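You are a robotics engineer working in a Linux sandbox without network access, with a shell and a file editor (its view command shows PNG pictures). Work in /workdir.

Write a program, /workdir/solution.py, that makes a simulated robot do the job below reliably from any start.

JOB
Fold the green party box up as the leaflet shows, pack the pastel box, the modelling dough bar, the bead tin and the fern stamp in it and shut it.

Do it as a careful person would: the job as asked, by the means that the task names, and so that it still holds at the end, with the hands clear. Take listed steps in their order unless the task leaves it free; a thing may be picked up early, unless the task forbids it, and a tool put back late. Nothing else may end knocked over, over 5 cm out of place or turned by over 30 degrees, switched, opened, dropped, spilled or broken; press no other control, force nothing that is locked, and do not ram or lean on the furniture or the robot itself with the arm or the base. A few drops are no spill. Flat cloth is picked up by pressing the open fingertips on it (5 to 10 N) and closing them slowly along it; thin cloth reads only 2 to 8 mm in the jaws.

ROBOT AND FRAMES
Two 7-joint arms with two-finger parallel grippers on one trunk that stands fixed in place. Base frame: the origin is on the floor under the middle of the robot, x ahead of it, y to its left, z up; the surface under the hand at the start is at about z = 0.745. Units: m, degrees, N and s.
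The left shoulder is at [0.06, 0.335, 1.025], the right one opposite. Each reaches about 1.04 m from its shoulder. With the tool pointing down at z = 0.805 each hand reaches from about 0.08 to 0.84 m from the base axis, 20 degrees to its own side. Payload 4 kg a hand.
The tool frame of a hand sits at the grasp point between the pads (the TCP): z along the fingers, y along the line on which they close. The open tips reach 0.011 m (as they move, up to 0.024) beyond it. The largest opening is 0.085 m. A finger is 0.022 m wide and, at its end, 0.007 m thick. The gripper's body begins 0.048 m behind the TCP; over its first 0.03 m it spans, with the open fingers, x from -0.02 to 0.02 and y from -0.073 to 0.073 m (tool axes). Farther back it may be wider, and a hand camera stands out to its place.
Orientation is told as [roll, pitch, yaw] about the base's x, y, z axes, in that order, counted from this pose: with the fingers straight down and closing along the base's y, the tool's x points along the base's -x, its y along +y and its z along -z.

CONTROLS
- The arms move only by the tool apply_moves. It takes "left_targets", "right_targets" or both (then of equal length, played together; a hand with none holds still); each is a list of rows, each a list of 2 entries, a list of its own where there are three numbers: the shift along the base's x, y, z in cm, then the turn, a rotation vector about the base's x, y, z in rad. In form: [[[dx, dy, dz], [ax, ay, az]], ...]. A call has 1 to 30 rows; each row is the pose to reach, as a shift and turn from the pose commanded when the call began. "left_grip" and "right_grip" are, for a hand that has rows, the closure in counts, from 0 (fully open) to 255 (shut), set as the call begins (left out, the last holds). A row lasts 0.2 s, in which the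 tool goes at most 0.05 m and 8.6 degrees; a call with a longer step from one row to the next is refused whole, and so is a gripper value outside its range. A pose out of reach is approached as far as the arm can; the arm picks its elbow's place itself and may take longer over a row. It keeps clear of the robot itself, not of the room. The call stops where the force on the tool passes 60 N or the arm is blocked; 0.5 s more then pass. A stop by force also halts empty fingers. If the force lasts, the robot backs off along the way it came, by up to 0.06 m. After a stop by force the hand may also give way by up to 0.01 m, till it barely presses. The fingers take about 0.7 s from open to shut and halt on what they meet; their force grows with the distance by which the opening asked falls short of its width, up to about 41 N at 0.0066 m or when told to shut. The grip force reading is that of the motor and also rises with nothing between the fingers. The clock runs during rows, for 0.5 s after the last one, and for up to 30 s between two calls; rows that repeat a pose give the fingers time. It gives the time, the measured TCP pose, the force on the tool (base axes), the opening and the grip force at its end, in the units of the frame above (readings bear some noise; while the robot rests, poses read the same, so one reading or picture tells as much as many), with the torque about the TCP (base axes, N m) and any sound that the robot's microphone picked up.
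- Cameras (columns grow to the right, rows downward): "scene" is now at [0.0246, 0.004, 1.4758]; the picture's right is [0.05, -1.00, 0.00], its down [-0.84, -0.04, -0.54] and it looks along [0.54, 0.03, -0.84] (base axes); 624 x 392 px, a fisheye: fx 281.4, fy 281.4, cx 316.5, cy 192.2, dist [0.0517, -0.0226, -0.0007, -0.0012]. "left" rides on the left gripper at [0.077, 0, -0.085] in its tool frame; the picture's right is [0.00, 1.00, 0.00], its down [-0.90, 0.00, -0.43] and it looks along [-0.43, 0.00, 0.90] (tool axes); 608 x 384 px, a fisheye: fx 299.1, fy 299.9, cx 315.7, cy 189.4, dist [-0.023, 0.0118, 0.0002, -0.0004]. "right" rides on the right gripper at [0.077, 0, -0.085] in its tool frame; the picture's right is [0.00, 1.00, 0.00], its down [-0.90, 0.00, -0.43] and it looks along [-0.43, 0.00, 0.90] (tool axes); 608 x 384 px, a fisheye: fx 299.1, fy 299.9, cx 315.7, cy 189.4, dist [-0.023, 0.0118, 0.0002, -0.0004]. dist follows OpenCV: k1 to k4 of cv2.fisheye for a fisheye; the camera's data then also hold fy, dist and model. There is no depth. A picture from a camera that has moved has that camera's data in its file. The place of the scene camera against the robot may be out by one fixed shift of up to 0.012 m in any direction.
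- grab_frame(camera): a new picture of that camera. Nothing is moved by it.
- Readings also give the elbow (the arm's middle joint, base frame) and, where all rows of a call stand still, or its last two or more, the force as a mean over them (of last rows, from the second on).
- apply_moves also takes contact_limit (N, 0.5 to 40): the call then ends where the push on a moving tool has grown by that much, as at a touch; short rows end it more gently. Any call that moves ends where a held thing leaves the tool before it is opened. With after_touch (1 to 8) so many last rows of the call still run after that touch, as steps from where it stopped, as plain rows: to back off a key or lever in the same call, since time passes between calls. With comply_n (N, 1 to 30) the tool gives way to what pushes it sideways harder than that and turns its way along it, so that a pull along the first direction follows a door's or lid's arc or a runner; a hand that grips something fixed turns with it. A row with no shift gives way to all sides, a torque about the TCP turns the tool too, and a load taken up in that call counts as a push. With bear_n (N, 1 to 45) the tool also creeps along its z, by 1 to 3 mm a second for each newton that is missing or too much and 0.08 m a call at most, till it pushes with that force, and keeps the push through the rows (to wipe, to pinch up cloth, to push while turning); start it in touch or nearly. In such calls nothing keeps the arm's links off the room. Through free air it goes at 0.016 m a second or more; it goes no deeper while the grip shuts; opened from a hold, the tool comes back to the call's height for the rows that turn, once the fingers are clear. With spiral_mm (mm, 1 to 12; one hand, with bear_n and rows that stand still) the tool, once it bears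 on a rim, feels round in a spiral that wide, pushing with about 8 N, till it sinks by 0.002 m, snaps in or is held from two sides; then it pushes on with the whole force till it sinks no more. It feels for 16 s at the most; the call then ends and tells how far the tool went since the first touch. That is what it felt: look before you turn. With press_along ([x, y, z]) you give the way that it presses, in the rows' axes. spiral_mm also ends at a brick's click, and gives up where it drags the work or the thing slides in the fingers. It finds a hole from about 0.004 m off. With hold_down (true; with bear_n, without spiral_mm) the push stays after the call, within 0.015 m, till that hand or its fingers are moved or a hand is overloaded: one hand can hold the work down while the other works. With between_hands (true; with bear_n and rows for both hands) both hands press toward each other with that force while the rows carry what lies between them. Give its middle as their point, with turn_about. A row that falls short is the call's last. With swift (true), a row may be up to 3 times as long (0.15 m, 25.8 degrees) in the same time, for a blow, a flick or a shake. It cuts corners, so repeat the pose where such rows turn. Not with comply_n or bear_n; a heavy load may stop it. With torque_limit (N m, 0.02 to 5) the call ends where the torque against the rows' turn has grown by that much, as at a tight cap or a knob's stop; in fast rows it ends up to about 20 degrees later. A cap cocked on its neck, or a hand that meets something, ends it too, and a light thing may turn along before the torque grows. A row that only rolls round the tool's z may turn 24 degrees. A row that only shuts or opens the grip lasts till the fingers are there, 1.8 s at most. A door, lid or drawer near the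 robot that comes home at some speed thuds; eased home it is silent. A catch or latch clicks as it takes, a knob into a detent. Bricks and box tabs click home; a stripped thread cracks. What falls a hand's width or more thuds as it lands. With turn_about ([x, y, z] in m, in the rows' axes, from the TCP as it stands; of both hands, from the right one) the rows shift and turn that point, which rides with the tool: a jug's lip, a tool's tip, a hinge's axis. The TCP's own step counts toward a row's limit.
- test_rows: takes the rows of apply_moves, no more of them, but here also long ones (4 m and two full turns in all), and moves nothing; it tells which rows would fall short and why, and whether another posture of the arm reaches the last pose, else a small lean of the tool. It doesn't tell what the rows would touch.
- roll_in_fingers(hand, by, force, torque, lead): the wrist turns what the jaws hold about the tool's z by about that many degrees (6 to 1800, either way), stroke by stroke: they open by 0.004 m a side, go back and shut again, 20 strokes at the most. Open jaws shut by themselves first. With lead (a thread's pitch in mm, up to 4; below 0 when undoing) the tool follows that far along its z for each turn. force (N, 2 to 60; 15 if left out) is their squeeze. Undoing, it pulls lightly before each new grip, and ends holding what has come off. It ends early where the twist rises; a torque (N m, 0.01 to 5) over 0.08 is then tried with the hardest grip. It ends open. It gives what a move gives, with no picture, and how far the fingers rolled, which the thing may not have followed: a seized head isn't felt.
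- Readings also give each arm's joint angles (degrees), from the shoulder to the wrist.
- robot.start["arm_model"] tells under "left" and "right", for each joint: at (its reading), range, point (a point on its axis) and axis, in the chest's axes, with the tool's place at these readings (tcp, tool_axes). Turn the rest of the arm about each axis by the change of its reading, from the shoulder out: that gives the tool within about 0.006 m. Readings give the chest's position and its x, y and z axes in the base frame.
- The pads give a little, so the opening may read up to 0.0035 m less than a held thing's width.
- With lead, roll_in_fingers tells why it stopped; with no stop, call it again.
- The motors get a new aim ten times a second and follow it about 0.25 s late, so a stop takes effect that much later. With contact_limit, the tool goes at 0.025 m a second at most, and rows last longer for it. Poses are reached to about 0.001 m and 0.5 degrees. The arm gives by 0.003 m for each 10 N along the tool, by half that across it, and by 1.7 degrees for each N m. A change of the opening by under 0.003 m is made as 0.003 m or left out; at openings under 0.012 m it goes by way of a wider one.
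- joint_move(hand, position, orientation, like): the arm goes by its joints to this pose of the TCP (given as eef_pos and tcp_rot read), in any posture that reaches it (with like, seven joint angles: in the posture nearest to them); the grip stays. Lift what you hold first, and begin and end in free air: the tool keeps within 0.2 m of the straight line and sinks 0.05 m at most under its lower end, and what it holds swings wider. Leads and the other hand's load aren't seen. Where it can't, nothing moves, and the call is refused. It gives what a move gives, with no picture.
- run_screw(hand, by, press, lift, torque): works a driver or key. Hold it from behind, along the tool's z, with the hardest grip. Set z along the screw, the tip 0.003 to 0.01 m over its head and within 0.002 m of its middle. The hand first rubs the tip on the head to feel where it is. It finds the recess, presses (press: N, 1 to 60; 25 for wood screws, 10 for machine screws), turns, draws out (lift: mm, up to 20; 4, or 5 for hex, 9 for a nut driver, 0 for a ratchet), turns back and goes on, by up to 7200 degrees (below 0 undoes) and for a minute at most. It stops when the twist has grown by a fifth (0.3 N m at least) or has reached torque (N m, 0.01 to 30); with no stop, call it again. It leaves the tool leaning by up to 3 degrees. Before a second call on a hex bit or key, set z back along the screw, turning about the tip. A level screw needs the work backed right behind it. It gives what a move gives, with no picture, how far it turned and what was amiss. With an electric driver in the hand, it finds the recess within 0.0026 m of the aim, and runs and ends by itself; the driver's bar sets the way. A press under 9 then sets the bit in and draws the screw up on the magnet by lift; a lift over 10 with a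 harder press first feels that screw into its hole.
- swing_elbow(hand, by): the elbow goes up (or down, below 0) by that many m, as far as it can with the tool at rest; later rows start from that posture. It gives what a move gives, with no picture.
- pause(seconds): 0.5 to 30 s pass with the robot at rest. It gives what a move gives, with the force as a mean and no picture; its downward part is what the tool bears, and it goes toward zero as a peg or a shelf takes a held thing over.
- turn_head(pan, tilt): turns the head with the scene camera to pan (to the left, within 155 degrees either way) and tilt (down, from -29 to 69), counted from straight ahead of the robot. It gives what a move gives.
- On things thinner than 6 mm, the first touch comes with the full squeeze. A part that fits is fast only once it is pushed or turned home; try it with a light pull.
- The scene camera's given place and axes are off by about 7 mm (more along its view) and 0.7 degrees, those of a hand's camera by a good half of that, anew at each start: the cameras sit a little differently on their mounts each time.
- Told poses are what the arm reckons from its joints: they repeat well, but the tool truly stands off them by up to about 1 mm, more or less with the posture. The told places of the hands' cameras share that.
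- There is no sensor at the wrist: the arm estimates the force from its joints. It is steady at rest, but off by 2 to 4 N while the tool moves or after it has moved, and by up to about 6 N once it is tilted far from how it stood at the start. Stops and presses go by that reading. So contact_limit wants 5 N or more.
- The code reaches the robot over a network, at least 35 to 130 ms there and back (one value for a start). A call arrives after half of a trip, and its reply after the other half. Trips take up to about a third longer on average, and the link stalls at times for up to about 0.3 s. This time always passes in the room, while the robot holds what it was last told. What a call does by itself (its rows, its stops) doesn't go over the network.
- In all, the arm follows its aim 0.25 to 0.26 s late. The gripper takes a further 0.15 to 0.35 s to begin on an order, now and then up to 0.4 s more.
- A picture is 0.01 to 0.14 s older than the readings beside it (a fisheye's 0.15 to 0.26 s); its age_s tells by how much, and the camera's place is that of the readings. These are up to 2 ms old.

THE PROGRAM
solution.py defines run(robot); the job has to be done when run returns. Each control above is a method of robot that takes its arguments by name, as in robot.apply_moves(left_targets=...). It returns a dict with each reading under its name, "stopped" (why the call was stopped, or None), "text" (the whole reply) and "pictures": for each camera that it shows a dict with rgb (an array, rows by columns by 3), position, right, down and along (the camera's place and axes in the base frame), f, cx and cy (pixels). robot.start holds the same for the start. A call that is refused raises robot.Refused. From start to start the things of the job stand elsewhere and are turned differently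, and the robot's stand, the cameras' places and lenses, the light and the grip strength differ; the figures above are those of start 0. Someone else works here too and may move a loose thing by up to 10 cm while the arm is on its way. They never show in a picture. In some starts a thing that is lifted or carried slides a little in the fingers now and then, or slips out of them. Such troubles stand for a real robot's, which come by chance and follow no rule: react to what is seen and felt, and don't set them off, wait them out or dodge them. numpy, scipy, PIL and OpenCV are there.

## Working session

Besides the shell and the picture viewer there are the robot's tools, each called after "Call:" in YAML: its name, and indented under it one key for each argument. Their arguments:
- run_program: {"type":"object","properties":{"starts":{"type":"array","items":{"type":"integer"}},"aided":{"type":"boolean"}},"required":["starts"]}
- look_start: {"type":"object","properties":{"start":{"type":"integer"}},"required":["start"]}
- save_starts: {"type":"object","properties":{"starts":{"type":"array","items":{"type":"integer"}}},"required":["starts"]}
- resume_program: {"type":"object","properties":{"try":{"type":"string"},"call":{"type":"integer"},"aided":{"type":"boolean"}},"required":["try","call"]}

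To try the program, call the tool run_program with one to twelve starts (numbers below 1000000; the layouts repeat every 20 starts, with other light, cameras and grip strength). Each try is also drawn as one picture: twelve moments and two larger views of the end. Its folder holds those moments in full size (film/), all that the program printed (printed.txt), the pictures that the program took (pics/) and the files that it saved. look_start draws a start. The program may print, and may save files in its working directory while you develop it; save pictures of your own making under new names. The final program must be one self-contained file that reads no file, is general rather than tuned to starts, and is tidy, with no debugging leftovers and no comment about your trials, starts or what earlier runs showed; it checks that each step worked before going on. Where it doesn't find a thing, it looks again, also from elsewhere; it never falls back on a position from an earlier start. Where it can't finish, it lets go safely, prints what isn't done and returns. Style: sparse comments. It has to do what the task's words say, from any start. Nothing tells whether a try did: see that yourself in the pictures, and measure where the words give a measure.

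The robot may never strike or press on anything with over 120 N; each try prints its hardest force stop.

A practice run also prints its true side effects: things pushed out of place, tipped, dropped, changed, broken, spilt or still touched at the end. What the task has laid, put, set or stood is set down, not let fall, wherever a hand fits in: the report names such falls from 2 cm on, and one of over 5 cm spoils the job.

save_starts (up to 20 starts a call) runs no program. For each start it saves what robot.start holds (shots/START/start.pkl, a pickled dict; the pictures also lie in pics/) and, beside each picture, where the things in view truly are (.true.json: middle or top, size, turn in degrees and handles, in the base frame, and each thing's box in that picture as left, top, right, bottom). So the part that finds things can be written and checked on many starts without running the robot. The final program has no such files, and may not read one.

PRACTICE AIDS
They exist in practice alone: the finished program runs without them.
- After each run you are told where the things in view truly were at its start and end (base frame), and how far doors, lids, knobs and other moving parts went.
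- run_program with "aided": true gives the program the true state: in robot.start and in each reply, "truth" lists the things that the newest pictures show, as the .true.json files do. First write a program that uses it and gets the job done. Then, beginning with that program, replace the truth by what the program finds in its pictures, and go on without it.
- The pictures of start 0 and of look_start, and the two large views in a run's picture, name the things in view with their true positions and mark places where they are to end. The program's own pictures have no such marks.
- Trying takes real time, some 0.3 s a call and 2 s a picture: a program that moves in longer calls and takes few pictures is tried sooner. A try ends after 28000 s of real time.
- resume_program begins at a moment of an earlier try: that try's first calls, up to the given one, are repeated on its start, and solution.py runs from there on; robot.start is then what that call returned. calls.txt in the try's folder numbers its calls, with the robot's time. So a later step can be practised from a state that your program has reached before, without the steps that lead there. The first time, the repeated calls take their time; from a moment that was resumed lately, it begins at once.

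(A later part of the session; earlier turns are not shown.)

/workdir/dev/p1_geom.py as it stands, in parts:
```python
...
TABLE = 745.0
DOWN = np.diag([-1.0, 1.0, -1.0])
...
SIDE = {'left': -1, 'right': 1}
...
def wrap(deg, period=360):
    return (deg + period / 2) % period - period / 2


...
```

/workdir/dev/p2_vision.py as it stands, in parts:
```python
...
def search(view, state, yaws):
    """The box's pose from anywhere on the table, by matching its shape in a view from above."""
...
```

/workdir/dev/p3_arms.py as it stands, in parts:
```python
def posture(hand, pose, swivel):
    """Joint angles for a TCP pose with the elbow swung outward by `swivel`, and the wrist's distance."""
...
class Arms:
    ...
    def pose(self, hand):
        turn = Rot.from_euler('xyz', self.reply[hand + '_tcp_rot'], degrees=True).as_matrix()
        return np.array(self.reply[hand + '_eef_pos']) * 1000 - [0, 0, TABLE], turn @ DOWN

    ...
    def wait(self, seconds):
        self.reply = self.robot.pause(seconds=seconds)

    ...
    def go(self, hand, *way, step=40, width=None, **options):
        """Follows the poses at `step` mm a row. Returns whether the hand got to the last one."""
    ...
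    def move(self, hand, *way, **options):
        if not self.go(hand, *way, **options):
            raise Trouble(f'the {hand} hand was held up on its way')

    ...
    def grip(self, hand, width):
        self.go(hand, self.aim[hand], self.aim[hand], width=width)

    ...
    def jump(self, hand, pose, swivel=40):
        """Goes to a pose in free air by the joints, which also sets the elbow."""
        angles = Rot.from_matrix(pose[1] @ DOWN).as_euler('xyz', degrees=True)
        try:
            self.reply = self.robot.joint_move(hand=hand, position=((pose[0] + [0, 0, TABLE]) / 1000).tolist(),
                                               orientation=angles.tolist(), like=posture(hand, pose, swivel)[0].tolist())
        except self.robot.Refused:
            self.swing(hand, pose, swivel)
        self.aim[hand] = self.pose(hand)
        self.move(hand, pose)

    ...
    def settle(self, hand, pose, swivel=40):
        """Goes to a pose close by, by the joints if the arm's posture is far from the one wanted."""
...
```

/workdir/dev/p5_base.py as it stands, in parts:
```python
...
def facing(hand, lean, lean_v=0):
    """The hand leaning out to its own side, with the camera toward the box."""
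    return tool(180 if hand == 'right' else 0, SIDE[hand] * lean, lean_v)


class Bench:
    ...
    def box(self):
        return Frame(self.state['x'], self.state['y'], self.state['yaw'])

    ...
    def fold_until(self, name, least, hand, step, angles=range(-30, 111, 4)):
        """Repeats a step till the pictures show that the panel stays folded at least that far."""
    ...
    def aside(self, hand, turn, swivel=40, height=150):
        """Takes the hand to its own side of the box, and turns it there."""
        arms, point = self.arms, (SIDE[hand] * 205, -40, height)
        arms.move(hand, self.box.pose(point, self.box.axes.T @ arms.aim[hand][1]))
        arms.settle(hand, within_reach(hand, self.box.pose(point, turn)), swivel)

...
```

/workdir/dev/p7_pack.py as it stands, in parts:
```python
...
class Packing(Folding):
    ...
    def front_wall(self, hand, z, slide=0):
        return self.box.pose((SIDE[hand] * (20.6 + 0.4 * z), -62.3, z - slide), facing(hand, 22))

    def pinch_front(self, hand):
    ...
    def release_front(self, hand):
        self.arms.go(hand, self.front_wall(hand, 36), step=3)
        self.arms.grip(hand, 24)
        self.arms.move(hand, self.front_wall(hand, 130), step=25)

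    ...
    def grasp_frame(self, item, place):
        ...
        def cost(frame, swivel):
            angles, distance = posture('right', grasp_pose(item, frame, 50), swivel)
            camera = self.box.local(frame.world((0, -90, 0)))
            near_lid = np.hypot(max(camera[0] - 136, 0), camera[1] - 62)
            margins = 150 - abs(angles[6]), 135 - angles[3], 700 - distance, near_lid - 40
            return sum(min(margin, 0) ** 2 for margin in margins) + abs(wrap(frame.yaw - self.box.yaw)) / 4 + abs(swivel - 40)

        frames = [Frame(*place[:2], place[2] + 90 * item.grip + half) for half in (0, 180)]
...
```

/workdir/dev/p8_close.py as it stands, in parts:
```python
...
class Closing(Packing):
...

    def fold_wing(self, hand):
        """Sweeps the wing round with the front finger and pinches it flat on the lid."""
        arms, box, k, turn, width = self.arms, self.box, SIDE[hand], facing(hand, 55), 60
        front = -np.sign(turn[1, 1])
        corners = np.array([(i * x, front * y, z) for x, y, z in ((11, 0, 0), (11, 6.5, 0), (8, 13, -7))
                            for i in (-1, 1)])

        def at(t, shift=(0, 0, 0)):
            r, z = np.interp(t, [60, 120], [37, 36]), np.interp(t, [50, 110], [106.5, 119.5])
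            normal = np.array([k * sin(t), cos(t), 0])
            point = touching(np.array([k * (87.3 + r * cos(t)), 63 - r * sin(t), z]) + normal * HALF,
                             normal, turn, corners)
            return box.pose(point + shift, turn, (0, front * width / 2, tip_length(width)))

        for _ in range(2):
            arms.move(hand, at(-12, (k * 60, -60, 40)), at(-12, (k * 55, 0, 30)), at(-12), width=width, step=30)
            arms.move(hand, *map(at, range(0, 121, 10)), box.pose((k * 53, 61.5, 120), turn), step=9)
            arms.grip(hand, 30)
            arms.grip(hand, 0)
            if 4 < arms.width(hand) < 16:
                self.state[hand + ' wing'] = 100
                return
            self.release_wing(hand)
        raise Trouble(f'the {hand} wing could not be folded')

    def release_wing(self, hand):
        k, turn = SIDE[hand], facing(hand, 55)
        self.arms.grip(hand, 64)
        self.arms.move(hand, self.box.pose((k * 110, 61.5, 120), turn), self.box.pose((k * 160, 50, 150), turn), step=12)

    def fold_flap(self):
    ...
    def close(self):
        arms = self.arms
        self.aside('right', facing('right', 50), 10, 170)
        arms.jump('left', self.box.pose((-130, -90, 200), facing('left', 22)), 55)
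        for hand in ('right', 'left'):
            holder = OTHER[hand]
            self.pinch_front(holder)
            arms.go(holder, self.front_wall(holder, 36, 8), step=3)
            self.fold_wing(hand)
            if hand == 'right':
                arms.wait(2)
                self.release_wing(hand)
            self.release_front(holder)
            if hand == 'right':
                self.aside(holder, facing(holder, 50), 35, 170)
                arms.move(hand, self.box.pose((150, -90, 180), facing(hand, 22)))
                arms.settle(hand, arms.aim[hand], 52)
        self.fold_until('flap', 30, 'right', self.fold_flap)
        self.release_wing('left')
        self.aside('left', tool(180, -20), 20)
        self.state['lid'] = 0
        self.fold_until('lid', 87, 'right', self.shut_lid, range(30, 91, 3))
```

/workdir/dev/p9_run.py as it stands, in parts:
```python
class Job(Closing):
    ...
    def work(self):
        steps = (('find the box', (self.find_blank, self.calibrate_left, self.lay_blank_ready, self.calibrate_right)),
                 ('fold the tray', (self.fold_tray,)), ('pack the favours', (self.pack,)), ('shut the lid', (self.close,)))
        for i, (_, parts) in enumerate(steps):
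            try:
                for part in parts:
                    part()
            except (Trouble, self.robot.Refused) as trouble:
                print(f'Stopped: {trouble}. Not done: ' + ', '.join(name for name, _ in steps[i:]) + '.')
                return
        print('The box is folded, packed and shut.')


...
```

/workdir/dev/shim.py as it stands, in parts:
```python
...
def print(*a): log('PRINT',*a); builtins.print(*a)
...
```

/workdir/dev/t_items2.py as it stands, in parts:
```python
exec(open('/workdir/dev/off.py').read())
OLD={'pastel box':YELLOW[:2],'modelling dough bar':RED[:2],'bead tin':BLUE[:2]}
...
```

```bash
cd /workdir; python3 - <<'E'
def sub(f,a,b):
    p='/workdir/dev/'+f; s=open(p).read(); assert a in s,(f,a); open(p,'w').write(s.replace(a,b))
sub('p3_arms.py','''        angles = Rot.from_matrix(pose[1] @ DOWN).as_euler('xyz', degrees=True)
        try:
            self.reply = self.robot.joint_move(hand=hand, position=((pose[0] + [0, 0, TABLE]) / 1000).tolist(),
                                               orientation=angles.tolist(), like=posture(hand, pose, swivel)[0].tolist())
''','''        position = (pose[0] + [0, 0, TABLE]) / 1000
        angles = Rot.from_matrix(pose[1] @ DOWN).as_euler('xyz', degrees=True)
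        try:
            self.reply = self.robot.joint_move(hand=hand, position=position.tolist(), orientation=angles.tolist(),
                                               like=posture(hand, pose, swivel)[0].tolist())
''')
sub('p7_pack.py','''            return sum(min(margin, 0) ** 2 for margin in margins) + abs(wrap(frame.yaw - self.box.yaw)) / 4 + abs(swivel - 40)
''','''            detour = abs(wrap(frame.yaw - self.box.yaw)) / 4 + abs(swivel - 40)
            return sum(min(margin, 0) ** 2 for margin in margins) + detour
''')
sub('p8_close.py','''        k, turn = SIDE[hand], facing(hand, 55)
        self.arms.grip(hand, 64)
        self.arms.move(hand, self.box.pose((k * 110, 61.5, 120), turn), self.box.pose((k * 160, 50, 150), turn), step=12)
''','''        box, k, turn = self.box, SIDE[hand], facing(hand, 55)
        self.arms.grip(hand, 64)
        self.arms.move(hand, box.pose((k * 110, 61.5, 120), turn), box.pose((k * 160, 50, 150), turn), step=12)
''')
s=open('/workdir/dev/p8_close.py').read()
old=s[s.index("        for hand in ('right', 'left'):\n            holder"):s.index("        self.fold_until('flap'")]
sub('p8_close.py',old,'''        self.steady_front('left')
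        self.fold_wing('right')
        arms.wait(2)
        self.release_wing('right')
        self.release_front('left')

        self.aside('left', facing('left', 50), 35, 170)
        arms.move('right', self.box.pose((150, -90, 180), facing('right', 22)))
        arms.settle('right', arms.aim['right'], 52)
        self.steady_front('right')
        self.fold_wing('left')
        self.release_front('right')

''')
sub('p8_close.py','''    def fold_wing(self, hand):''','''    def steady_front(self, hand):
        self.pinch_front(hand)
        self.arms.go(hand, self.front_wall(hand, 36, 8), step=3)

    def fold_wing(self, hand):''')
sub('p9_run.py','''                 ('fold the tray', (self.fold_tray,)), ('pack the favours', (self.pack,)), ('shut the lid', (self.close,)))
''','''                 ('fold the tray', (self.fold_tray,)),
                 ('pack the favours', (self.pack,)),
                 ('shut the lid', (self.close,)))
''')
E
./B; cat > /tmp/t.py <<'E'
import re,glob,numpy as np
n=0
for d in sorted(glob.glob('/workdir/runs/0[567]*')):
    try: L=open(d+'/log.txt').read().split('\n')
    except: continue
    if len(L)<300: continue
    n+=1; w=None; prev=''
    for i,l in enumerate(L):
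        if 'STOP' in l and 'right hand' in l and 'pack_item' in ''.join(L[i-3:i+3]) and ('take' in ''.join(L[i-7:i]) or 'put_in' in L[i-1]) and 'touch' not in L[i-1]:
            nx=next((x for x in L[i:] if 'ITEM' in x),'')
            m=re.search(r'ITEM (\w+).*true box(\[.*\] tilt\d+)',nx)
            f=lambda x:(re.search(r'(\w+) R (\(.*?\))',x) or ['',''])[0]
            print(d[14:],l.split()[0],re.search(r'row \d+',l)[0],'after',f(L[i-1]),'-> in',f(L[i+1]),m and m.groups())
print(n)
E
python3 /tmp/t.py
```

```text
1544 solution.py
068_start22 400 row 3 after grip R (480 0 15) -> in pick R (480 1 69) ('pastel', '[477.7   2.5  17. ] tilt0')
068_start27 469 row 5 after pick R (469 31 67) -> in to_gate R (251 -20 85) ('fern', '[396.4  14.7  18. ] tilt0')
068_start37 386 row 17 after pick R (387 154 71) -> in to_gate R (251 -20 86) ('pastel', '[251.2 -20.1   8. ] tilt0')
068_start37 478 row 4 after to_gate R (250 -20 86) -> in put_in R (-31 -36 80) ('fern', '[186.6 -26.    9. ] tilt0')
072_start20 418 row 1 after pick R (408 56 65) -> in park R (408 56 262) ('dough', '[406.7  55.8  18. ] tilt0')
072_start30 429 row 1 after pick R (337 119 65) -> in to_gate R (251 -20 89) ('dough', '[333.2 124.1  18. ] tilt0')
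076_start47 411 row 6 after to_gate R (250 -21 87) -> in put_in R (-29 3 83) ('pastel', '[133.5 -13.4   8. ] tilt0')
076_start49 469 row 6 after pick R (326 -76 67) -> in to_gate R (250 -20 86) ('fern', '[269.1 -30.6  18. ] tilt0')
076_start519 458 row 16 after pick R (451 119 68) -> in to_gate R (251 -20 86) ('fern', '[378.3  74.2  18. ] tilt0')
076_start55 409 row 3 after grip R (522 103 15) -> in pick R (521 102 68) ('pastel', '[521.7  99.4  17. ] tilt0')
57
```

```bash
cd /workdir; ./B final; cp solution.py dev/final_v1.txt; md5sum solution.py
```

```text
1439 solution.py
f5c6dcc5f08b60fa9340ee4fcb691645  solution.py
```

Call:
run_program:
  starts: [60,61,63,64,66,68,70,71,72,74,75,76]
  aided: false

```text
start 60: the program ran to its end; ended at 1008 s after 575 calls; force stops 0; side effects: none; picture: runs/080_start60/film.png
truly, at the start (base frame, m): green party box middle [0.465, 0.228, 0.746], turned -112.0 degrees; pastel box middle [0.576, -0.27, 0.762], turned 160.0 degrees; green party box inside top [0.469, 0.227, 0.748], turned -112.0 degrees; modelling dough bar middle [0.492, -0.238, 0.763], turned 153.0 degrees; bead tin middle [0.615, -0.185, 0.762], turned 152.0 degrees; fern stamp middle [0.529, -0.149, 0.763], turned 163.0 degrees; party favours board middle [0.558, -0.203, 0.749], turned 157.0 degrees; green party box back wall middle [0.55, 0.194, 0.746], turned to -0.0 degrees (shut 90.0, open 0.0); green party box right back ear middle [0.502, 0.081, 0.746], turned to 0.0 degrees (shut 90.0, open 0.0); green party box right outer wall middle [0.417, 0.11, 0.746], turned to 0.0 degrees (shut 90.0, open 0.0); green party box lid middle [0.632, 0.161, 0.746], turned to -0.0 degrees (shut 90.0, open 0.0); green party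 box left back ear middle [0.594, 0.308, 0.746], turned to 0.0 degrees (shut 90.0, open 0.0); green party box front wall middle [0.381, 0.262, 0.746], turned to 0.0 degrees (shut 90.0, open 0.0); green party box right wall top middle [0.405, 0.079, 0.746], turned to 0.0 degrees (shut 90.0, open 0.0); green party box right lid wing middle [0.593, 0.06, 0.746], turned to 0.0 degrees (shut 90.0, open 0.0); green party box left outer wall middle [0.513, 0.347, 0.746], turned to 0.0 degrees (shut 90.0, open 0.0)
truly, at the end (base frame, m): green party box middle [0.44, 0.171, 0.746], turned -92.0 degrees; pastel box middle [0.464, 0.21, 0.756], turned -180.0 degrees; green party box inside top [0.444, 0.171, 0.748], turned -92.0 degrees; modelling dough bar middle [0.408, 0.137, 0.757], turned -91.0 degrees; bead tin middle [0.463, 0.136, 0.756], turned -90.0 degrees; fern stamp middle [0.406, 0.217, 0.757], turned -91.0 degrees
truly, parts that move: green party box back wall turns from 90 (shut) to 0 (open) degrees: -0 at the start, -0 to 148.5 on the way, 91.1 at the end; green party box right back ear turns from 90 (shut) to 0 (open) degrees: 0 at the start, -29.7 to 159.4 on the way, 89.5 at the end; green party box right outer wall turns from 90 (shut) to 0 (open) degrees: 0 at the start, -0.1 to 90.4 on the way, 89.5 at the end; green party box lid turns from 90 (shut) to 0 (open) degrees: -0 at the start, -4.7 to 91.1 on the way, 91.1 at the end; green party box left back ear turns from 90 (shut) to 0 (open) degrees: 0 at the start, -13.7 to 159.3 on the way, 89.5 at the end; green party box front wall turns from 90 (shut) to 0 (open) degrees: 0 at the start, 0 to 151.8 on the way, 89.2 at the end; green party box right wall top turns from 90 (shut) to 0 (open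) degrees: 0 at the start, -0.3 to 98.6 on the way, 87.5 at the end; green party box right lid wing turns from 90 (shut) to 0 (open) degrees: 0 at the start, 0 to 172 on the way, 98.2 at the end
The box is folded, packed and shut.

start 61: the program ran to its end; ended at 1095 s after 602 calls; force stops 0; side effects: none; picture: runs/080_start61/film.png
truly, at the start (base frame, m): green party box middle [0.525, 0.122, 0.746], turned -31.0 degrees; pastel box middle [0.519, -0.328, 0.762], turned -174.0 degrees; green party box inside top [0.527, 0.125, 0.748], turned -31.0 degrees; modelling dough bar middle [0.43, -0.336, 0.763], turned 179.0 degrees; bead tin middle [0.517, -0.235, 0.762], turned 178.0 degrees; fern stamp middle [0.424, -0.24, 0.763], turned -171.0 degrees; green party box left front ear middle [0.374, 0.108, 0.746], turned to -0.0 degrees (shut 90.0, open 0.0); green party box front wall middle [0.479, 0.044, 0.746], turned to 0.0 degrees (shut 90.0, open 0.0); party favours board middle [0.474, -0.275, 0.749], turned -177.0 degrees; green party box left outer wall middle [0.415, 0.188, 0.746], turned to 0.0 degrees (shut 90.0, open 0.0); green party box left wall top middle [0.387, 0.204, 0.746], turned to 0.0 degrees (shut 90.0, open 0.0); green party box left inner wall middle [0.359, 0.221, 0.746], turned to 0.0 degrees (shut 90.0, open 0.0); green party box right front ear middle [0.584, -0.018, 0.746], turned to -0.0 degrees (shut 90.0, open 0.0); green party box left back ear middle [0.466, 0.262, 0.746], turned to 0.0 degrees (shut 90.0, open 0.0); green party box back wall middle [0.572, 0.2, 0.746], turned to -0.0 degrees (shut 90.0, open 0.0); green party box right outer wall middle [0.635, 0.056, 0.746], turned to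 0.0 degrees (shut 90.0, open 0.0)
truly, at the end (base frame, m): green party box middle [0.432, 0.169, 0.746], turned -90.0 degrees; pastel box middle [0.454, 0.209, 0.756], turned -180.0 degrees; green party box inside top [0.436, 0.169, 0.748], turned -90.0 degrees; modelling dough bar middle [0.403, 0.133, 0.757], turned 90.0 degrees; bead tin middle [0.455, 0.135, 0.756], turned 91.0 degrees; fern stamp middle [0.397, 0.211, 0.757], turned -89.0 degrees
truly, parts that move: green party box left front ear turns from 90 (shut) to 0 (open) degrees: -0 at the start, -49.8 to 160.1 on the way, 89.5 at the end; green party box front wall turns from 90 (shut) to 0 (open) degrees: 0 at the start, 0 to 152.2 on the way, 89.2 at the end; green party box left outer wall turns from 90 (shut) to 0 (open) degrees: 0 at the start, -0.1 to 90.5 on the way, 89.5 at the end; green party box left wall top turns from 90 (shut) to 0 (open) degrees: 0 at the start, -0.3 to 98.5 on the way, 87.5 at the end; green party box left inner wall turns from 90 (shut) to 0 (open) degrees: 0 at the start, -0.1 to 109.1 on the way, 91.8 at the end; green party box right front ear turns from 90 (shut) to 0 (open) degrees: -0 at the start, -49.8 to 159.8 on the way, 89.5 at the end; green party box left back ear turns from 90 (shut) to 0 (open) degrees: 0 at the start, -13.3 to 161.3 on the way, 89.5 at the end; green party box back wall turns from 90 (shut) to 0 (open) degrees: -0 at the start, -0 to 148.4 on the way, 91.1 at the end
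The box is folded, packed and shut.

start 63: the program ran to its end; ended at 1065 s after 631 calls; force stops 0; side effects: none; picture: runs/080_start63/film.png
truly, at the start (base frame, m): green party box middle [0.486, 0.32, 0.746], turned -170.0 degrees; pastel box middle [0.494, -0.185, 0.762], turned 115.0 degrees; green party box inside top [0.487, 0.316, 0.748], turned -170.0 degrees; modelling dough bar middle [0.458, -0.102, 0.763], turned 108.0 degrees; bead tin middle [0.582, -0.153, 0.762], turned 107.0 degrees; fern stamp middle [0.547, -0.067, 0.763], turned 118.0 degrees; party favours board middle [0.53, -0.125, 0.749], turned 112.0 degrees; green party box left back ear middle [0.622, 0.252, 0.746], turned to 0.0 degrees (shut 90.0, open 0.0); green party box left outer wall middle [0.613, 0.342, 0.746], turned to 0.0 degrees (shut 90.0, open 0.0); green party box back wall middle [0.502, 0.23, 0.746], turned to -0.0 degrees (shut 90.0, open 0.0); green party box left wall top middle [0.645, 0.347, 0.746], turned to 0.0 degrees (shut 90.0, open 0.0); green party box left inner wall middle [0.677, 0.353, 0.746], turned to 0.0 degrees (shut 90.0, open 0.0); green party box left lid wing middle [0.624, 0.159, 0.746], turned to 0.0 degrees (shut 90.0, open 0.0); green party box left front ear middle [0.592, 0.429, 0.746], turned to -0.0 degrees (shut 90.0, open 0.0); green party box front wall middle [0.471, 0.41, 0.746], turned to 0.0 degrees (shut 90.0, open 0.0); green party box lid middle [0.516, 0.142, 0.746], turned to 0.0 degrees (shut 90.0, open 0.0)
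truly, at the end (base frame, m): green party box middle [0.434, 0.168, 0.746], turned -90.0 degrees; pastel box middle [0.456, 0.208, 0.756], turned -180.0 degrees; green party box inside top [0.438, 0.168, 0.748], turned -90.0 degrees; modelling dough bar middle [0.406, 0.133, 0.757], turned 90.0 degrees; bead tin middle [0.458, 0.135, 0.756], turned 91.0 degrees; fern stamp middle [0.398, 0.211, 0.757], turned 90.0 degrees
truly, parts that move: green party box left back ear turns from 90 (shut) to 0 (open) degrees: 0 at the start, -13.3 to 160.9 on the way, 89.5 at the end; green party box left outer wall turns from 90 (shut) to 0 (open) degrees: 0 at the start, -0.1 to 90.6 on the way, 89.6 at the end; green party box back wall turns from 90 (shut) to 0 (open) degrees: -0 at the start, -0 to 148.3 on the way, 91.2 at the end; green party box left wall top turns from 90 (shut) to 0 (open) degrees: 0 at the start, -0.4 to 98.2 on the way, 93.8 at the end; green party box left inner wall turns from 90 (shut) to 0 (open) degrees: 0 at the start, -0.1 to 110.2 on the way, 85.5 at the end; green party box left lid wing turns from 90 (shut) to 0 (open) degrees: 0 at the start, 0 to 172 on the way, 103.2 at the end; green party box left front ear turns from 90 (shut) to 0 (open) degrees: -0 at the start, -47.7 to 161.3 on the way, 89.5 at the end; green party box front wall turns from 90 (shut) to 0 (open) degrees: 0 at the start, 0 to 151.7 on the way, 89.2 at the end
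The box is folded, packed and shut.

start 64: the program ran to its end; ended at 981 s after 588 calls; force stops 0; side effects: none; picture: runs/080_start64/film.png
truly, at the start (base frame, m): green party box middle [0.412, 0.331, 0.746], turned -67.0 degrees; pastel box middle [0.579, -0.038, 0.762], turned -141.0 degrees; green party box inside top [0.415, 0.333, 0.748], turned -67.0 degrees; modelling dough bar middle [0.508, -0.093, 0.763], turned -148.0 degrees; bead tin middle [0.527, 0.039, 0.762], turned -149.0 degrees; fern stamp middle [0.452, -0.015, 0.763], turned -138.0 degrees; green party box back wall middle [0.496, 0.366, 0.746], turned to -0.0 degrees (shut 90.0, open 0.0); green party box lid middle [0.578, 0.4, 0.746], turned to 0.0 degrees (shut 90.0, open 0.0); green party box right back ear middle [0.541, 0.252, 0.746], turned to 0.0 degrees (shut 90.0, open 0.0); green party box left back ear middle [0.448, 0.478, 0.746], turned to 0.0 degrees (shut 90.0, open 0.0); green party box right lid wing middle [0.621, 0.3, 0.746], turned to 0.0 degrees (shut 90.0, open 0.0); green party box left lid wing middle [0.538, 0.501, 0.746], turned to 0.0 degrees (shut 90.0, open 0.0); green party box right outer wall middle [0.461, 0.213, 0.746], turned to 0.0 degrees (shut 90.0, open 0.0); green party box tuck flap middle [0.658, 0.433, 0.746], turned to -0.0 degrees (shut 90.0, open 0.0); green party box left outer wall middle [0.363, 0.449, 0.746], turned to 0.0 degrees (shut 90.0, open 0.0); green party box right wall top middle [0.473, 0.182, 0.746], turned to 0.0 degrees (shut 90.0, open 0.0)
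truly, at the end (base frame, m): green party box middle [0.379, 0.24, 0.746], turned -94.0 degrees; pastel box middle [0.405, 0.279, 0.756], turned 176.0 degrees; green party box inside top [0.383, 0.24, 0.748], turned -94.0 degrees; modelling dough bar middle [0.347, 0.208, 0.757], turned -93.0 degrees; bead tin middle [0.4, 0.205, 0.756], turned -93.0 degrees; fern stamp middle [0.346, 0.285, 0.757], turned -93.0 degrees; green party box left wall top middle [0.386, 0.335, 0.805], turned to 93.8 degrees (shut 90.0, open 0.0); green party box left outer wall middle [0.386, 0.338, 0.776], turned to 89.6 degrees (shut 90.0, open 0.0); green party box left inner wall middle [0.385, 0.331, 0.776], turned to 85.5 degrees (shut 90.0, open 0.0); green party box left lid wing middle [0.385, 0.322, 0.782], turned to 103.2 degrees (shut 90.0, open 0.0)
truly, parts that move: green party box back wall turns from 90 (shut) to 0 (open) degrees: -0 at the start, -0 to 149.7 on the way, 91.2 at the end; green party box lid turns from 90 (shut) to 0 (open) degrees: 0 at the start, -5.2 to 91 on the way, 91 at the end; green party box right back ear turns from 90 (shut) to 0 (open) degrees: 0 at the start, -34.6 to 159.7 on the way, 89.5 at the end; green party box left back ear turns from 90 (shut) to 0 (open) degrees: 0 at the start, -16.1 to 160.9 on the way, 89.5 at the end; green party box right lid wing turns from 90 (shut) to 0 (open) degrees: 0 at the start, 0 to 172 on the way, 98 at the end; green party box left lid wing turns from 90 (shut) to 0 (open) degrees: 0 at the start, 0 to 172 on the way, 103.2 at the end; green party box right outer wall turns from 90 (shut) to 0 (open) degrees: 0 at the start, -0.1 to 90.4 on the way, 89.5 at the end; green party box tuck flap turns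 from 90 (shut) to 0 (open) degrees: -0 at the start, -0 to 109.5 on the way, 88.5 at the end
The box is folded, packed and shut.

start 66: the program ran to its end; ended at 949 s after 579 calls; force stops 0; side effects: none; picture: runs/080_start66/film.png
truly, at the start (base frame, m): green party box middle [0.497, 0.204, 0.746], turned -79.0 degrees; pastel box middle [0.651, -0.175, 0.762], turned -146.0 degrees; green party box inside top [0.501, 0.205, 0.748], turned -79.0 degrees; modelling dough bar middle [0.576, -0.223, 0.763], turned -153.0 degrees; bead tin middle [0.607, -0.093, 0.762], turned -154.0 degrees; fern stamp middle [0.527, -0.141, 0.763], turned -143.0 degrees; green party box back wall middle [0.586, 0.222, 0.746], turned to -0.0 degrees (shut 90.0, open 0.0); green party box right outer wall middle [0.522, 0.078, 0.746], turned to 0.0 degrees (shut 90.0, open 0.0); green party box front wall middle [0.408, 0.186, 0.746], turned to 0.0 degrees (shut 90.0, open 0.0); green party box right back ear middle [0.609, 0.101, 0.746], turned to 0.0 degrees (shut 90.0, open 0.0); green party box right wall top middle [0.528, 0.046, 0.746], turned to 0.0 degrees (shut 90.0, open 0.0); green party box right front ear middle [0.433, 0.066, 0.746], turned to -0.0 degrees (shut 90.0, open 0.0); green party box left outer wall middle [0.472, 0.329, 0.746], turned to 0.0 degrees (shut 90.0, open 0.0); green party box right inner wall middle [0.535, 0.014, 0.746], turned to 0.0 degrees (shut 90.0, open 0.0); green party box left back ear middle [0.561, 0.341, 0.746], turned to 0.0 degrees (shut 90.0, open 0.0); green party box lid middle [0.674, 0.239, 0.746], turned to 0.0 degrees (shut 90.0, open 0.0)
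truly, at the end (base frame, m): green party box middle [0.433, 0.17, 0.746], turned -89.0 degrees; pastel box middle [0.456, 0.212, 0.756], turned 1.0 degrees; green party box inside top [0.437, 0.17, 0.748], turned -89.0 degrees; modelling dough bar middle [0.406, 0.136, 0.757], turned -89.0 degrees; bead tin middle [0.456, 0.136, 0.756], turned -89.0 degrees; fern stamp middle [0.396, 0.213, 0.757], turned -88.0 degrees
truly, parts that move: green party box back wall turns from 90 (shut) to 0 (open) degrees: -0 at the start, -0 to 148.6 on the way, 91.1 at the end; green party box right outer wall turns from 90 (shut) to 0 (open) degrees: 0 at the start, -0.1 to 90.4 on the way, 89.5 at the end; green party box front wall turns from 90 (shut) to 0 (open) degrees: 0 at the start, 0 to 150.2 on the way, 89.2 at the end; green party box right back ear turns from 90 (shut) to 0 (open) degrees: 0 at the start, -29.9 to 160.4 on the way, 89.5 at the end; green party box right wall top turns from 90 (shut) to 0 (open) degrees: 0 at the start, -0.3 to 99.4 on the way, 87.2 at the end; green party box right front ear turns from 90 (shut) to 0 (open) degrees: -0 at the start, -42 to 159 on the way, 89.5 at the end; green party box left outer wall turns from 90 (shut) to 0 (open) degrees: 0 at the start, -0.1 to 90.5 on the way, 89.5 at the end; green party box right inner wall turns from 90 (shut) to 0 (open) degrees: 0 at the start, 0 to 106.9 on the way, 92.1 at the end
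The box is folded, packed and shut.

start 68: the program ran to its end; ended at 985 s after 588 calls; force stops 0; side effects: none; picture: runs/080_start68/film.png
truly, at the start (base frame, m): green party box middle [0.525, 0.24, 0.746], turned -97.0 degrees; pastel box middle [0.553, -0.14, 0.762], turned 81.0 degrees; green party box inside top [0.529, 0.239, 0.748], turned -97.0 degrees; modelling dough bar middle [0.568, -0.051, 0.763], turned 74.0 degrees; bead tin middle [0.643, -0.162, 0.762], turned 73.0 degrees; fern stamp middle [0.662, -0.071, 0.763], turned 84.0 degrees; green party box left outer wall middle [0.541, 0.367, 0.746], turned to 0.0 degrees (shut 90.0, open 0.0); green party box left wall top middle [0.545, 0.4, 0.746], turned to 0.0 degrees (shut 90.0, open 0.0); green party box left front ear middle [0.451, 0.372, 0.746], turned to -0.0 degrees (shut 90.0, open 0.0); green party box left inner wall middle [0.549, 0.432, 0.746], turned to 0.0 degrees (shut 90.0, open 0.0); green party box left back ear middle [0.629, 0.35, 0.746], turned to 0.0 degrees (shut 90.0, open 0.0); green party box front wall middle [0.435, 0.251, 0.746], turned to 0.0 degrees (shut 90.0, open 0.0); green party box back wall middle [0.615, 0.229, 0.746], turned to -0.0 degrees (shut 90.0, open 0.0); party favours board middle [0.615, -0.11, 0.749], turned 78.0 degrees; green party box left lid wing middle [0.719, 0.325, 0.746], turned to 0.0 degrees (shut 90.0, open 0.0); green party box lid middle [0.704, 0.218, 0.746], turned to -0.0 degrees (shut 90.0, open 0.0)
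truly, at the end (base frame, m): green party box middle [0.457, 0.178, 0.746], turned -90.0 degrees; pastel box middle [0.479, 0.219, 0.756], turned 0.0 degrees; green party box inside top [0.461, 0.178, 0.748], turned -90.0 degrees; modelling dough bar middle [0.428, 0.144, 0.757], turned 90.0 degrees; bead tin middle [0.481, 0.145, 0.756], turned 90.0 degrees; fern stamp middle [0.422, 0.223, 0.757], turned 90.0 degrees
truly, parts that move: green party box left outer wall turns from 90 (shut) to 0 (open) degrees: 0 at the start, -0.1 to 91.8 on the way, 89.6 at the end; green party box left wall top turns from 90 (shut) to 0 (open) degrees: 0 at the start, -0.3 to 94.9 on the way, 94 at the end; green party box left front ear turns from 90 (shut) to 0 (open) degrees: -0 at the start, -28.2 to 159.2 on the way, 89.5 at the end; green party box left inner wall turns from 90 (shut) to 0 (open) degrees: 0 at the start, -0.1 to 110 on the way, 85.3 at the end; green party box left back ear turns from 90 (shut) to 0 (open) degrees: 0 at the start, -12.8 to 159.4 on the way, 89.5 at the end; green party box front wall turns from 90 (shut) to 0 (open) degrees: 0 at the start, 0 to 147 on the way, 89.2 at the end; green party box back wall turns from 90 (shut) to 0 (open) degrees: -0 at the start, -0 to 148 on the way, 91.1 at the end; green party box left lid wing turns from 90 (shut) to 0 (open) degrees: 0 at the start, 0 to 172 on the way, 103.2 at the end
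The box is folded, packed and shut.

start 70: the program ran to its end; ended at 1005 s after 579 calls; force stops 0; side effects: none; picture: runs/080_start70/film.png
truly, at the start (base frame, m): green party box middle [0.398, 0.319, 0.746], turned -59.0 degrees; pastel box middle [0.54, -0.073, 0.762], turned -80.0 degrees; green party box inside top [0.402, 0.321, 0.748], turned -59.0 degrees; modelling dough bar middle [0.554, -0.162, 0.763], turned -87.0 degrees; bead tin middle [0.447, -0.082, 0.762], turned -88.0 degrees; fern stamp middle [0.458, -0.174, 0.763], turned -77.0 degrees; green party box lid middle [0.553, 0.412, 0.746], turned to 0.0 degrees (shut 90.0, open 0.0); green party box tuck flap middle [0.627, 0.456, 0.746], turned to -0.0 degrees (shut 90.0, open 0.0); green party box right lid wing middle [0.61, 0.319, 0.746], turned to 0.0 degrees (shut 90.0, open 0.0); green party box back wall middle [0.477, 0.366, 0.746], turned to -0.0 degrees (shut 90.0, open 0.0); green party box left lid wing middle [0.498, 0.506, 0.746], turned to 0.0 degrees (shut 90.0, open 0.0); green party box right back ear middle [0.538, 0.26, 0.746], turned to 0.0 degrees (shut 90.0, open 0.0); green party box left back ear middle [0.412, 0.47, 0.746], turned to 0.0 degrees (shut 90.0, open 0.0); green party box right outer wall middle [0.464, 0.209, 0.746], turned to 0.0 degrees (shut 90.0, open 0.0); party favours board middle [0.49, -0.122, 0.749], turned -83.0 degrees; green party box right wall top middle [0.481, 0.181, 0.746], turned to 0.0 degrees (shut 90.0, open 0.0)
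truly, at the end (base frame, m): green party box middle [0.431, 0.172, 0.746], turned -91.0 degrees; pastel box middle [0.455, 0.212, 0.756], turned -1.0 degrees; green party box inside top [0.435, 0.172, 0.748], turned -91.0 degrees; modelling dough bar middle [0.401, 0.138, 0.757], turned -90.0 degrees; bead tin middle [0.453, 0.138, 0.756], turned -90.0 degrees; fern stamp middle [0.395, 0.216, 0.757], turned -91.0 degrees
truly, parts that move: green party box lid turns from 90 (shut) to 0 (open) degrees: 0 at the start, -4.7 to 91 on the way, 91 at the end; green party box tuck flap turns from 90 (shut) to 0 (open) degrees: -0 at the start, -0 to 109.7 on the way, 88.6 at the end; green party box right lid wing turns from 90 (shut) to 0 (open) degrees: 0 at the start, 0 to 172 on the way, 98.5 at the end; green party box back wall turns from 90 (shut) to 0 (open) degrees: -0 at the start, -0 to 149.9 on the way, 91.2 at the end; green party box left lid wing turns from 90 (shut) to 0 (open) degrees: 0 at the start, 0 to 172 on the way, 103.2 at the end; green party box right back ear turns from 90 (shut) to 0 (open) degrees: 0 at the start, -35.6 to 159.1 on the way, 89.5 at the end; green party box left back ear turns from 90 (shut) to 0 (open) degrees: 0 at the start, -16.7 to 160.6 on the way, 89.5 at the end; green party box right outer wall turns from 90 (shut) to 0 (open) degrees: 0 at the start, -0.1 to 90.4 on the way, 89.5 at the end
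The box is folded, packed and shut.

start 71: the program ran to its end; ended at 954 s after 545 calls; force stops 0; side effects: none; picture: runs/080_start71/film.png
truly, at the start (base frame, m): green party box middle [0.398, 0.294, 0.746], turned -100.0 degrees; pastel box middle [0.444, -0.102, 0.762], turned -26.0 degrees; green party box inside top [0.401, 0.293, 0.748], turned -100.0 degrees; modelling dough bar middle [0.524, -0.142, 0.763], turned -33.0 degrees; bead tin middle [0.396, -0.182, 0.762], turned -34.0 degrees; fern stamp middle [0.478, -0.226, 0.763], turned -23.0 degrees; green party box lid middle [0.575, 0.262, 0.746], turned to 0.0 degrees (shut 90.0, open 0.0); green party box back wall middle [0.487, 0.278, 0.746], turned to -0.0 degrees (shut 90.0, open 0.0); green party box left lid wing middle [0.596, 0.369, 0.746], turned to 0.0 degrees (shut 90.0, open 0.0); green party box tuck flap middle [0.66, 0.247, 0.746], turned to -0.0 degrees (shut 90.0, open 0.0); green party box left back ear middle [0.507, 0.399, 0.746], turned to 0.0 degrees (shut 90.0, open 0.0); party favours board middle [0.454, -0.17, 0.749], turned -29.0 degrees; green party box right lid wing middle [0.557, 0.155, 0.746], turned to 0.0 degrees (shut 90.0, open 0.0); green party box right back ear middle [0.464, 0.158, 0.746], turned to 0.0 degrees (shut 90.0, open 0.0); green party box left outer wall middle [0.42, 0.42, 0.746], turned to 0.0 degrees (shut 90.0, open 0.0); party box leaflet middle [0.822, 0.223, 0.878], turned -104.0 degrees
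truly, at the end (base frame, m): green party box middle [0.431, 0.167, 0.746], turned -90.0 degrees; pastel box middle [0.454, 0.209, 0.756], turned 0.0 degrees; green party box inside top [0.435, 0.167, 0.748], turned -90.0 degrees; modelling dough bar middle [0.403, 0.134, 0.757], turned 91.0 degrees; bead tin middle [0.454, 0.135, 0.756], turned -89.0 degrees; fern stamp middle [0.394, 0.211, 0.757], turned 90.0 degrees
truly, parts that move: green party box lid turns from 90 (shut) to 0 (open) degrees: 0 at the start, -4.8 to 91.1 on the way, 91.1 at the end; green party box back wall turns from 90 (shut) to 0 (open) degrees: -0 at the start, -0 to 148.7 on the way, 91.1 at the end; green party box left lid wing turns from 90 (shut) to 0 (open) degrees: 0 at the start, 0 to 172 on the way, 103.2 at the end; green party box tuck flap turns from 90 (shut) to 0 (open) degrees: -0 at the start, -0 to 111.9 on the way, 88.5 at the end; green party box left back ear turns from 90 (shut) to 0 (open) degrees: 0 at the start, -14.2 to 159.9 on the way, 89.5 at the end; green party box right lid wing turns from 90 (shut) to 0 (open) degrees: 0 at the start, 0 to 172 on the way, 98.5 at the end; green party box right back ear turns from 90 (shut) to 0 (open) degrees: 0 at the start, -30.7 to 159.6 on the way, 89.5 at the end; green party box left outer wall turns from 90 (shut) to 0 (open) degrees: 0 at the start, 0 to 91.2 on the way, 89.6 at the end
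The box is folded, packed and shut.

start 72: the program ran to its end; ended at 1046 s after 612 calls; force stops 0; side effects: none; picture: runs/080_start72/film.png
truly, at the start (base frame, m): green party box middle [0.413, 0.293, 0.746], turned 1.0 degrees; pastel box middle [0.531, -0.136, 0.762], turned -169.0 degrees; green party box inside top [0.413, 0.297, 0.748], turned 1.0 degrees; modelling dough bar middle [0.442, -0.153, 0.763], turned -176.0 degrees; bead tin middle [0.52, -0.044, 0.762], turned -177.0 degrees; fern stamp middle [0.428, -0.058, 0.763], turned -166.0 degrees; party favours board middle [0.481, -0.088, 0.749], turned -172.0 degrees; green party box right front ear middle [0.537, 0.205, 0.746], turned to -0.0 degrees (shut 90.0, open 0.0); green party box right outer wall middle [0.541, 0.295, 0.746], turned to 0.0 degrees (shut 90.0, open 0.0); green party box front wall middle [0.414, 0.202, 0.746], turned to 0.0 degrees (shut 90.0, open 0.0); green party box right wall top middle [0.574, 0.295, 0.746], turned to 0.0 degrees (shut 90.0, open 0.0); green party box right inner wall middle [0.606, 0.296, 0.746], turned to 0.0 degrees (shut 90.0, open 0.0); green party box right back ear middle [0.534, 0.384, 0.746], turned to 0.0 degrees (shut 90.0, open 0.0); green party box back wall middle [0.412, 0.384, 0.746], turned to -0.0 degrees (shut 90.0, open 0.0); green party box left front ear middle [0.292, 0.201, 0.746], turned to -0.0 degrees (shut 90.0, open 0.0); green party box left outer wall middle [0.285, 0.291, 0.746], turned to -0.0 degrees (shut 90.0, open 0.0)
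truly, at the end (base frame, m): green party box middle [0.427, 0.202, 0.746], turned -90.0 degrees; pastel box middle [0.449, 0.243, 0.756], turned 180.0 degrees; green party box inside top [0.431, 0.202, 0.748], turned -90.0 degrees; modelling dough bar middle [0.397, 0.168, 0.757], turned -90.0 degrees; bead tin middle [0.449, 0.169, 0.756], turned 91.0 degrees; fern stamp middle [0.392, 0.247, 0.757], turned -90.0 degrees; green party box left wall top middle [0.427, 0.298, 0.805], turned to 93.5 degrees (shut 90.0, open 0.0)
truly, parts that move: green party box right front ear turns from 90 (shut) to 0 (open) degrees: -0 at the start, -40.3 to 160.3 on the way, 89.5 at the end; green party box right outer wall turns from 90 (shut) to 0 (open) degrees: 0 at the start, -0.1 to 90.4 on the way, 89.5 at the end; green party box front wall turns from 90 (shut) to 0 (open) degrees: 0 at the start, 0 to 149.8 on the way, 89.2 at the end; green party box right wall top turns from 90 (shut) to 0 (open) degrees: 0 at the start, -0.3 to 98.4 on the way, 88.5 at the end; green party box right inner wall turns from 90 (shut) to 0 (open) degrees: 0 at the start, -0.1 to 109 on the way, 90.8 at the end; green party box right back ear turns from 90 (shut) to 0 (open) degrees: 0 at the start, -33 to 159.7 on the way, 89.5 at the end; green party box back wall turns from 90 (shut) to 0 (open) degrees: -0 at the start, -0 to 149.3 on the way, 91.2 at the end; green party box left front ear turns from 90 (shut) to 0 (open) degrees: -0 at the start, -40.3 to 161.4 on the way, 89.5 at the end
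The box is folded, packed and shut.

start 74: the program ran to its end; ended at 960 s after 578 calls; force stops 0; side effects: none; picture: runs/080_start74/film.png
truly, at the start (base frame, m): green party box middle [0.389, 0.16, 0.746], turned -105.0 degrees; pastel box middle [0.598, -0.128, 0.762], turned -114.0 degrees; green party box inside top [0.393, 0.159, 0.748], turned -105.0 degrees; modelling dough bar middle [0.56, -0.21, 0.763], turned -120.0 degrees; bead tin middle [0.516, -0.084, 0.762], turned -121.0 degrees; fern stamp middle [0.475, -0.167, 0.763], turned -111.0 degrees; green party box left back ear middle [0.506, 0.256, 0.746], turned to 0.0 degrees (shut 90.0, open 0.0); green party box back wall middle [0.477, 0.137, 0.746], turned to -0.0 degrees (shut 90.0, open 0.0); green party box left lid wing middle [0.592, 0.219, 0.746], turned to 0.0 degrees (shut 90.0, open 0.0); green party box lid middle [0.563, 0.114, 0.746], turned to 0.0 degrees (shut 90.0, open 0.0); green party box left outer wall middle [0.421, 0.284, 0.746], turned to 0.0 degrees (shut 90.0, open 0.0); green party box left wall top middle [0.429, 0.315, 0.746], turned to 0.0 degrees (shut 90.0, open 0.0); green party box left inner wall middle [0.437, 0.347, 0.746], turned to 0.0 degrees (shut 90.0, open 0.0); green party box tuck flap middle [0.646, 0.093, 0.746], turned to -0.0 degrees (shut 90.0, open 0.0); green party box right back ear middle [0.445, 0.019, 0.746], turned to 0.0 degrees (shut 90.0, open 0.0); green party box right lid wing middle [0.537, 0.009, 0.746], turned to 0.0 degrees (shut 90.0, open 0.0)
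truly, at the end (base frame, m): green party box middle [0.432, 0.169, 0.746], turned -91.0 degrees; pastel box middle [0.451, 0.21, 0.756], turned 0.0 degrees; green party box inside top [0.436, 0.169, 0.748], turned -91.0 degrees; modelling dough bar middle [0.401, 0.134, 0.757], turned -90.0 degrees; bead tin middle [0.455, 0.136, 0.756], turned -90.0 degrees; fern stamp middle [0.396, 0.214, 0.757], turned -89.0 degrees
truly, parts that move: green party box left back ear turns from 90 (shut) to 0 (open) degrees: 0 at the start, -15.7 to 159.4 on the way, 89.5 at the end; green party box back wall turns from 90 (shut) to 0 (open) degrees: -0 at the start, -0 to 149.5 on the way, 91.1 at the end; green party box left lid wing turns from 90 (shut) to 0 (open) degrees: 0 at the start, 0 to 172 on the way, 103.2 at the end; green party box lid turns from 90 (shut) to 0 (open) degrees: 0 at the start, -4.9 to 91.1 on the way, 91.1 at the end; green party box left outer wall turns from 90 (shut) to 0 (open) degrees: 0 at the start, -0.1 to 90.5 on the way, 89.5 at the end; green party box left wall top turns from 90 (shut) to 0 (open) degrees: 0 at the start, -0.4 to 98 on the way, 93.8 at the end; green party box left inner wall turns from 90 (shut) to 0 (open) degrees: 0 at the start, -0.1 to 101.4 on the way, 85.5 at the end; green party box tuck flap turns from 90 (shut) to 0 (open) degrees: -0 at the start, -0 to 115.7 on the way, 88.5 at the end
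The box is folded, packed and shut.

start 75: the program ran to its end; ended at 1068 s after 607 calls; force stops 0; side effects: none; picture: runs/080_start75/film.png
truly, at the start (base frame, m): green party box middle [0.41, 0.113, 0.746], turned -151.0 degrees; pastel box middle [0.534, -0.346, 0.762], turned -161.0 degrees; green party box inside top [0.412, 0.11, 0.748], turned -151.0 degrees; modelling dough bar middle [0.449, -0.374, 0.763], turned -168.0 degrees; bead tin middle [0.512, -0.256, 0.762], turned -169.0 degrees; fern stamp middle [0.422, -0.282, 0.763], turned -158.0 degrees; green party box right back ear middle [0.347, -0.025, 0.746], turned to 0.0 degrees (shut 90.0, open 0.0); green party box right outer wall middle [0.298, 0.051, 0.746], turned to 0.0 degrees (shut 90.0, open 0.0); green party box back wall middle [0.454, 0.034, 0.746], turned to -0.0 degrees (shut 90.0, open 0.0); green party box right wall top middle [0.269, 0.034, 0.746], turned to 0.0 degrees (shut 90.0, open 0.0); green party box right inner wall middle [0.241, 0.019, 0.746], turned to 0.0 degrees (shut 90.0, open 0.0); green party box right lid wing middle [0.404, -0.098, 0.746], turned to 0.0 degrees (shut 90.0, open 0.0); green party box lid middle [0.498, -0.044, 0.746], turned to 0.0 degrees (shut 90.0, open 0.0); green party box right front ear middle [0.259, 0.132, 0.746], turned to -0.0 degrees (shut 90.0, open 0.0); green party box front wall middle [0.365, 0.193, 0.746], turned to 0.0 degrees (shut 90.0, open 0.0); green party box left back ear middle [0.56, 0.095, 0.746], turned to 0.0 degrees (shut 90.0, open 0.0)
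truly, at the end (base frame, m): green party box middle [0.431, 0.169, 0.746], turned -90.0 degrees; pastel box middle [0.454, 0.211, 0.756], turned -180.0 degrees; green party box inside top [0.435, 0.169, 0.748], turned -90.0 degrees; modelling dough bar middle [0.4, 0.136, 0.757], turned -89.0 degrees; bead tin middle [0.454, 0.135, 0.756], turned -90.0 degrees; fern stamp middle [0.398, 0.214, 0.757], turned -89.0 degrees
truly, parts that move: green party box right back ear turns from 90 (shut) to 0 (open) degrees: 0 at the start, -35.8 to 159.9 on the way, 89.5 at the end; green party box right outer wall turns from 90 (shut) to 0 (open) degrees: 0 at the start, 0 to 90.4 on the way, 89.5 at the end; green party box back wall turns from 90 (shut) to 0 (open) degrees: -0 at the start, -0 to 150 on the way, 91.1 at the end; green party box right wall top turns from 90 (shut) to 0 (open) degrees: 0 at the start, -0.3 to 99.2 on the way, 89.7 at the end; green party box right inner wall turns from 90 (shut) to 0 (open) degrees: 0 at the start, 0 to 108.4 on the way, 89.6 at the end; green party box right lid wing turns from 90 (shut) to 0 (open) degrees: 0 at the start, 0 to 172 on the way, 98.2 at the end; green party box lid turns from 90 (shut) to 0 (open) degrees: 0 at the start, -4.5 to 91.1 on the way, 91.1 at the end; green party box right front ear turns from 90 (shut) to 0 (open) degrees: -0 at the start, -33.9 to 160.6 on the way, 89.5 at the end
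The box is folded, packed and shut.

start 76: the program ran to its end; ended at 1005 s after 591 calls; force stops 0; side effects: none; picture: runs/080_start76/film.png
truly, at the start (base frame, m): green party box middle [0.521, 0.259, 0.746], turned -128.0 degrees; pastel box middle [0.542, -0.229, 0.762], turned -172.0 degrees; green party box inside top [0.524, 0.257, 0.748], turned -128.0 degrees; modelling dough bar middle [0.452, -0.24, 0.763], turned -179.0 degrees; bead tin middle [0.536, -0.136, 0.762], turned -180.0 degrees; fern stamp middle [0.443, -0.144, 0.763], turned -169.0 degrees; party favours board middle [0.495, -0.178, 0.749], turned -175.0 degrees; green party box right outer wall middle [0.443, 0.158, 0.746], turned to -0.0 degrees (shut 90.0, open 0.0); green party box right wall top middle [0.423, 0.132, 0.746], turned to -0.0 degrees (shut 90.0, open 0.0); green party box right inner wall middle [0.403, 0.106, 0.746], turned to 0.0 degrees (shut 90.0, open 0.0); green party box right back ear middle [0.518, 0.108, 0.746], turned to 0.0 degrees (shut 90.0, open 0.0); green party box right front ear middle [0.375, 0.217, 0.746], turned to 0.0 degrees (shut 90.0, open 0.0); green party box back wall middle [0.593, 0.204, 0.746], turned to -0.0 degrees (shut 90.0, open 0.0); green party box front wall middle [0.449, 0.315, 0.746], turned to 0.0 degrees (shut 90.0, open 0.0); green party box right lid wing middle [0.599, 0.062, 0.746], turned to 0.0 degrees (shut 90.0, open 0.0); green party box lid middle [0.664, 0.149, 0.746], turned to 0.0 degrees (shut 90.0, open 0.0)
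truly, at the end (base frame, m): green party box middle [0.461, 0.17, 0.746], turned -90.0 degrees; pastel box middle [0.484, 0.21, 0.756], turned 180.0 degrees; green party box inside top [0.465, 0.17, 0.748], turned -90.0 degrees; modelling dough bar middle [0.433, 0.135, 0.757], turned -90.0 degrees; bead tin middle [0.486, 0.137, 0.756], turned 91.0 degrees; fern stamp middle [0.426, 0.214, 0.757], turned -90.0 degrees
truly, parts that move: green party box right outer wall turns from 90 (shut) to 0 (open) degrees: -0 at the start, -0.1 to 90.4 on the way, 89.5 at the end; green party box right wall top turns from 90 (shut) to 0 (open) degrees: -0 at the start, -0.2 to 98.8 on the way, 88.5 at the end; green party box right inner wall turns from 90 (shut) to 0 (open) degrees: 0 at the start, 0 to 108.6 on the way, 90.8 at the end; green party box right back ear turns from 90 (shut) to 0 (open) degrees: 0 at the start, -27.4 to 160.3 on the way, 89.5 at the end; green party box right front ear turns from 90 (shut) to 0 (open) degrees: 0 at the start, -48.9 to 160.3 on the way, 89.5 at the end; green party box back wall turns from 90 (shut) to 0 (open) degrees: -0 at the start, -0 to 147.4 on the way, 91.1 at the end; green party box front wall turns from 90 (shut) to 0 (open) degrees: 0 at the start, 0 to 152 on the way, 89.2 at the end; green party box right lid wing turns from 90 (shut) to 0 (open) degrees: 0 at the start, 0 to 172 on the way, 98.1 at the end
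The box is folded, packed and shut.
```

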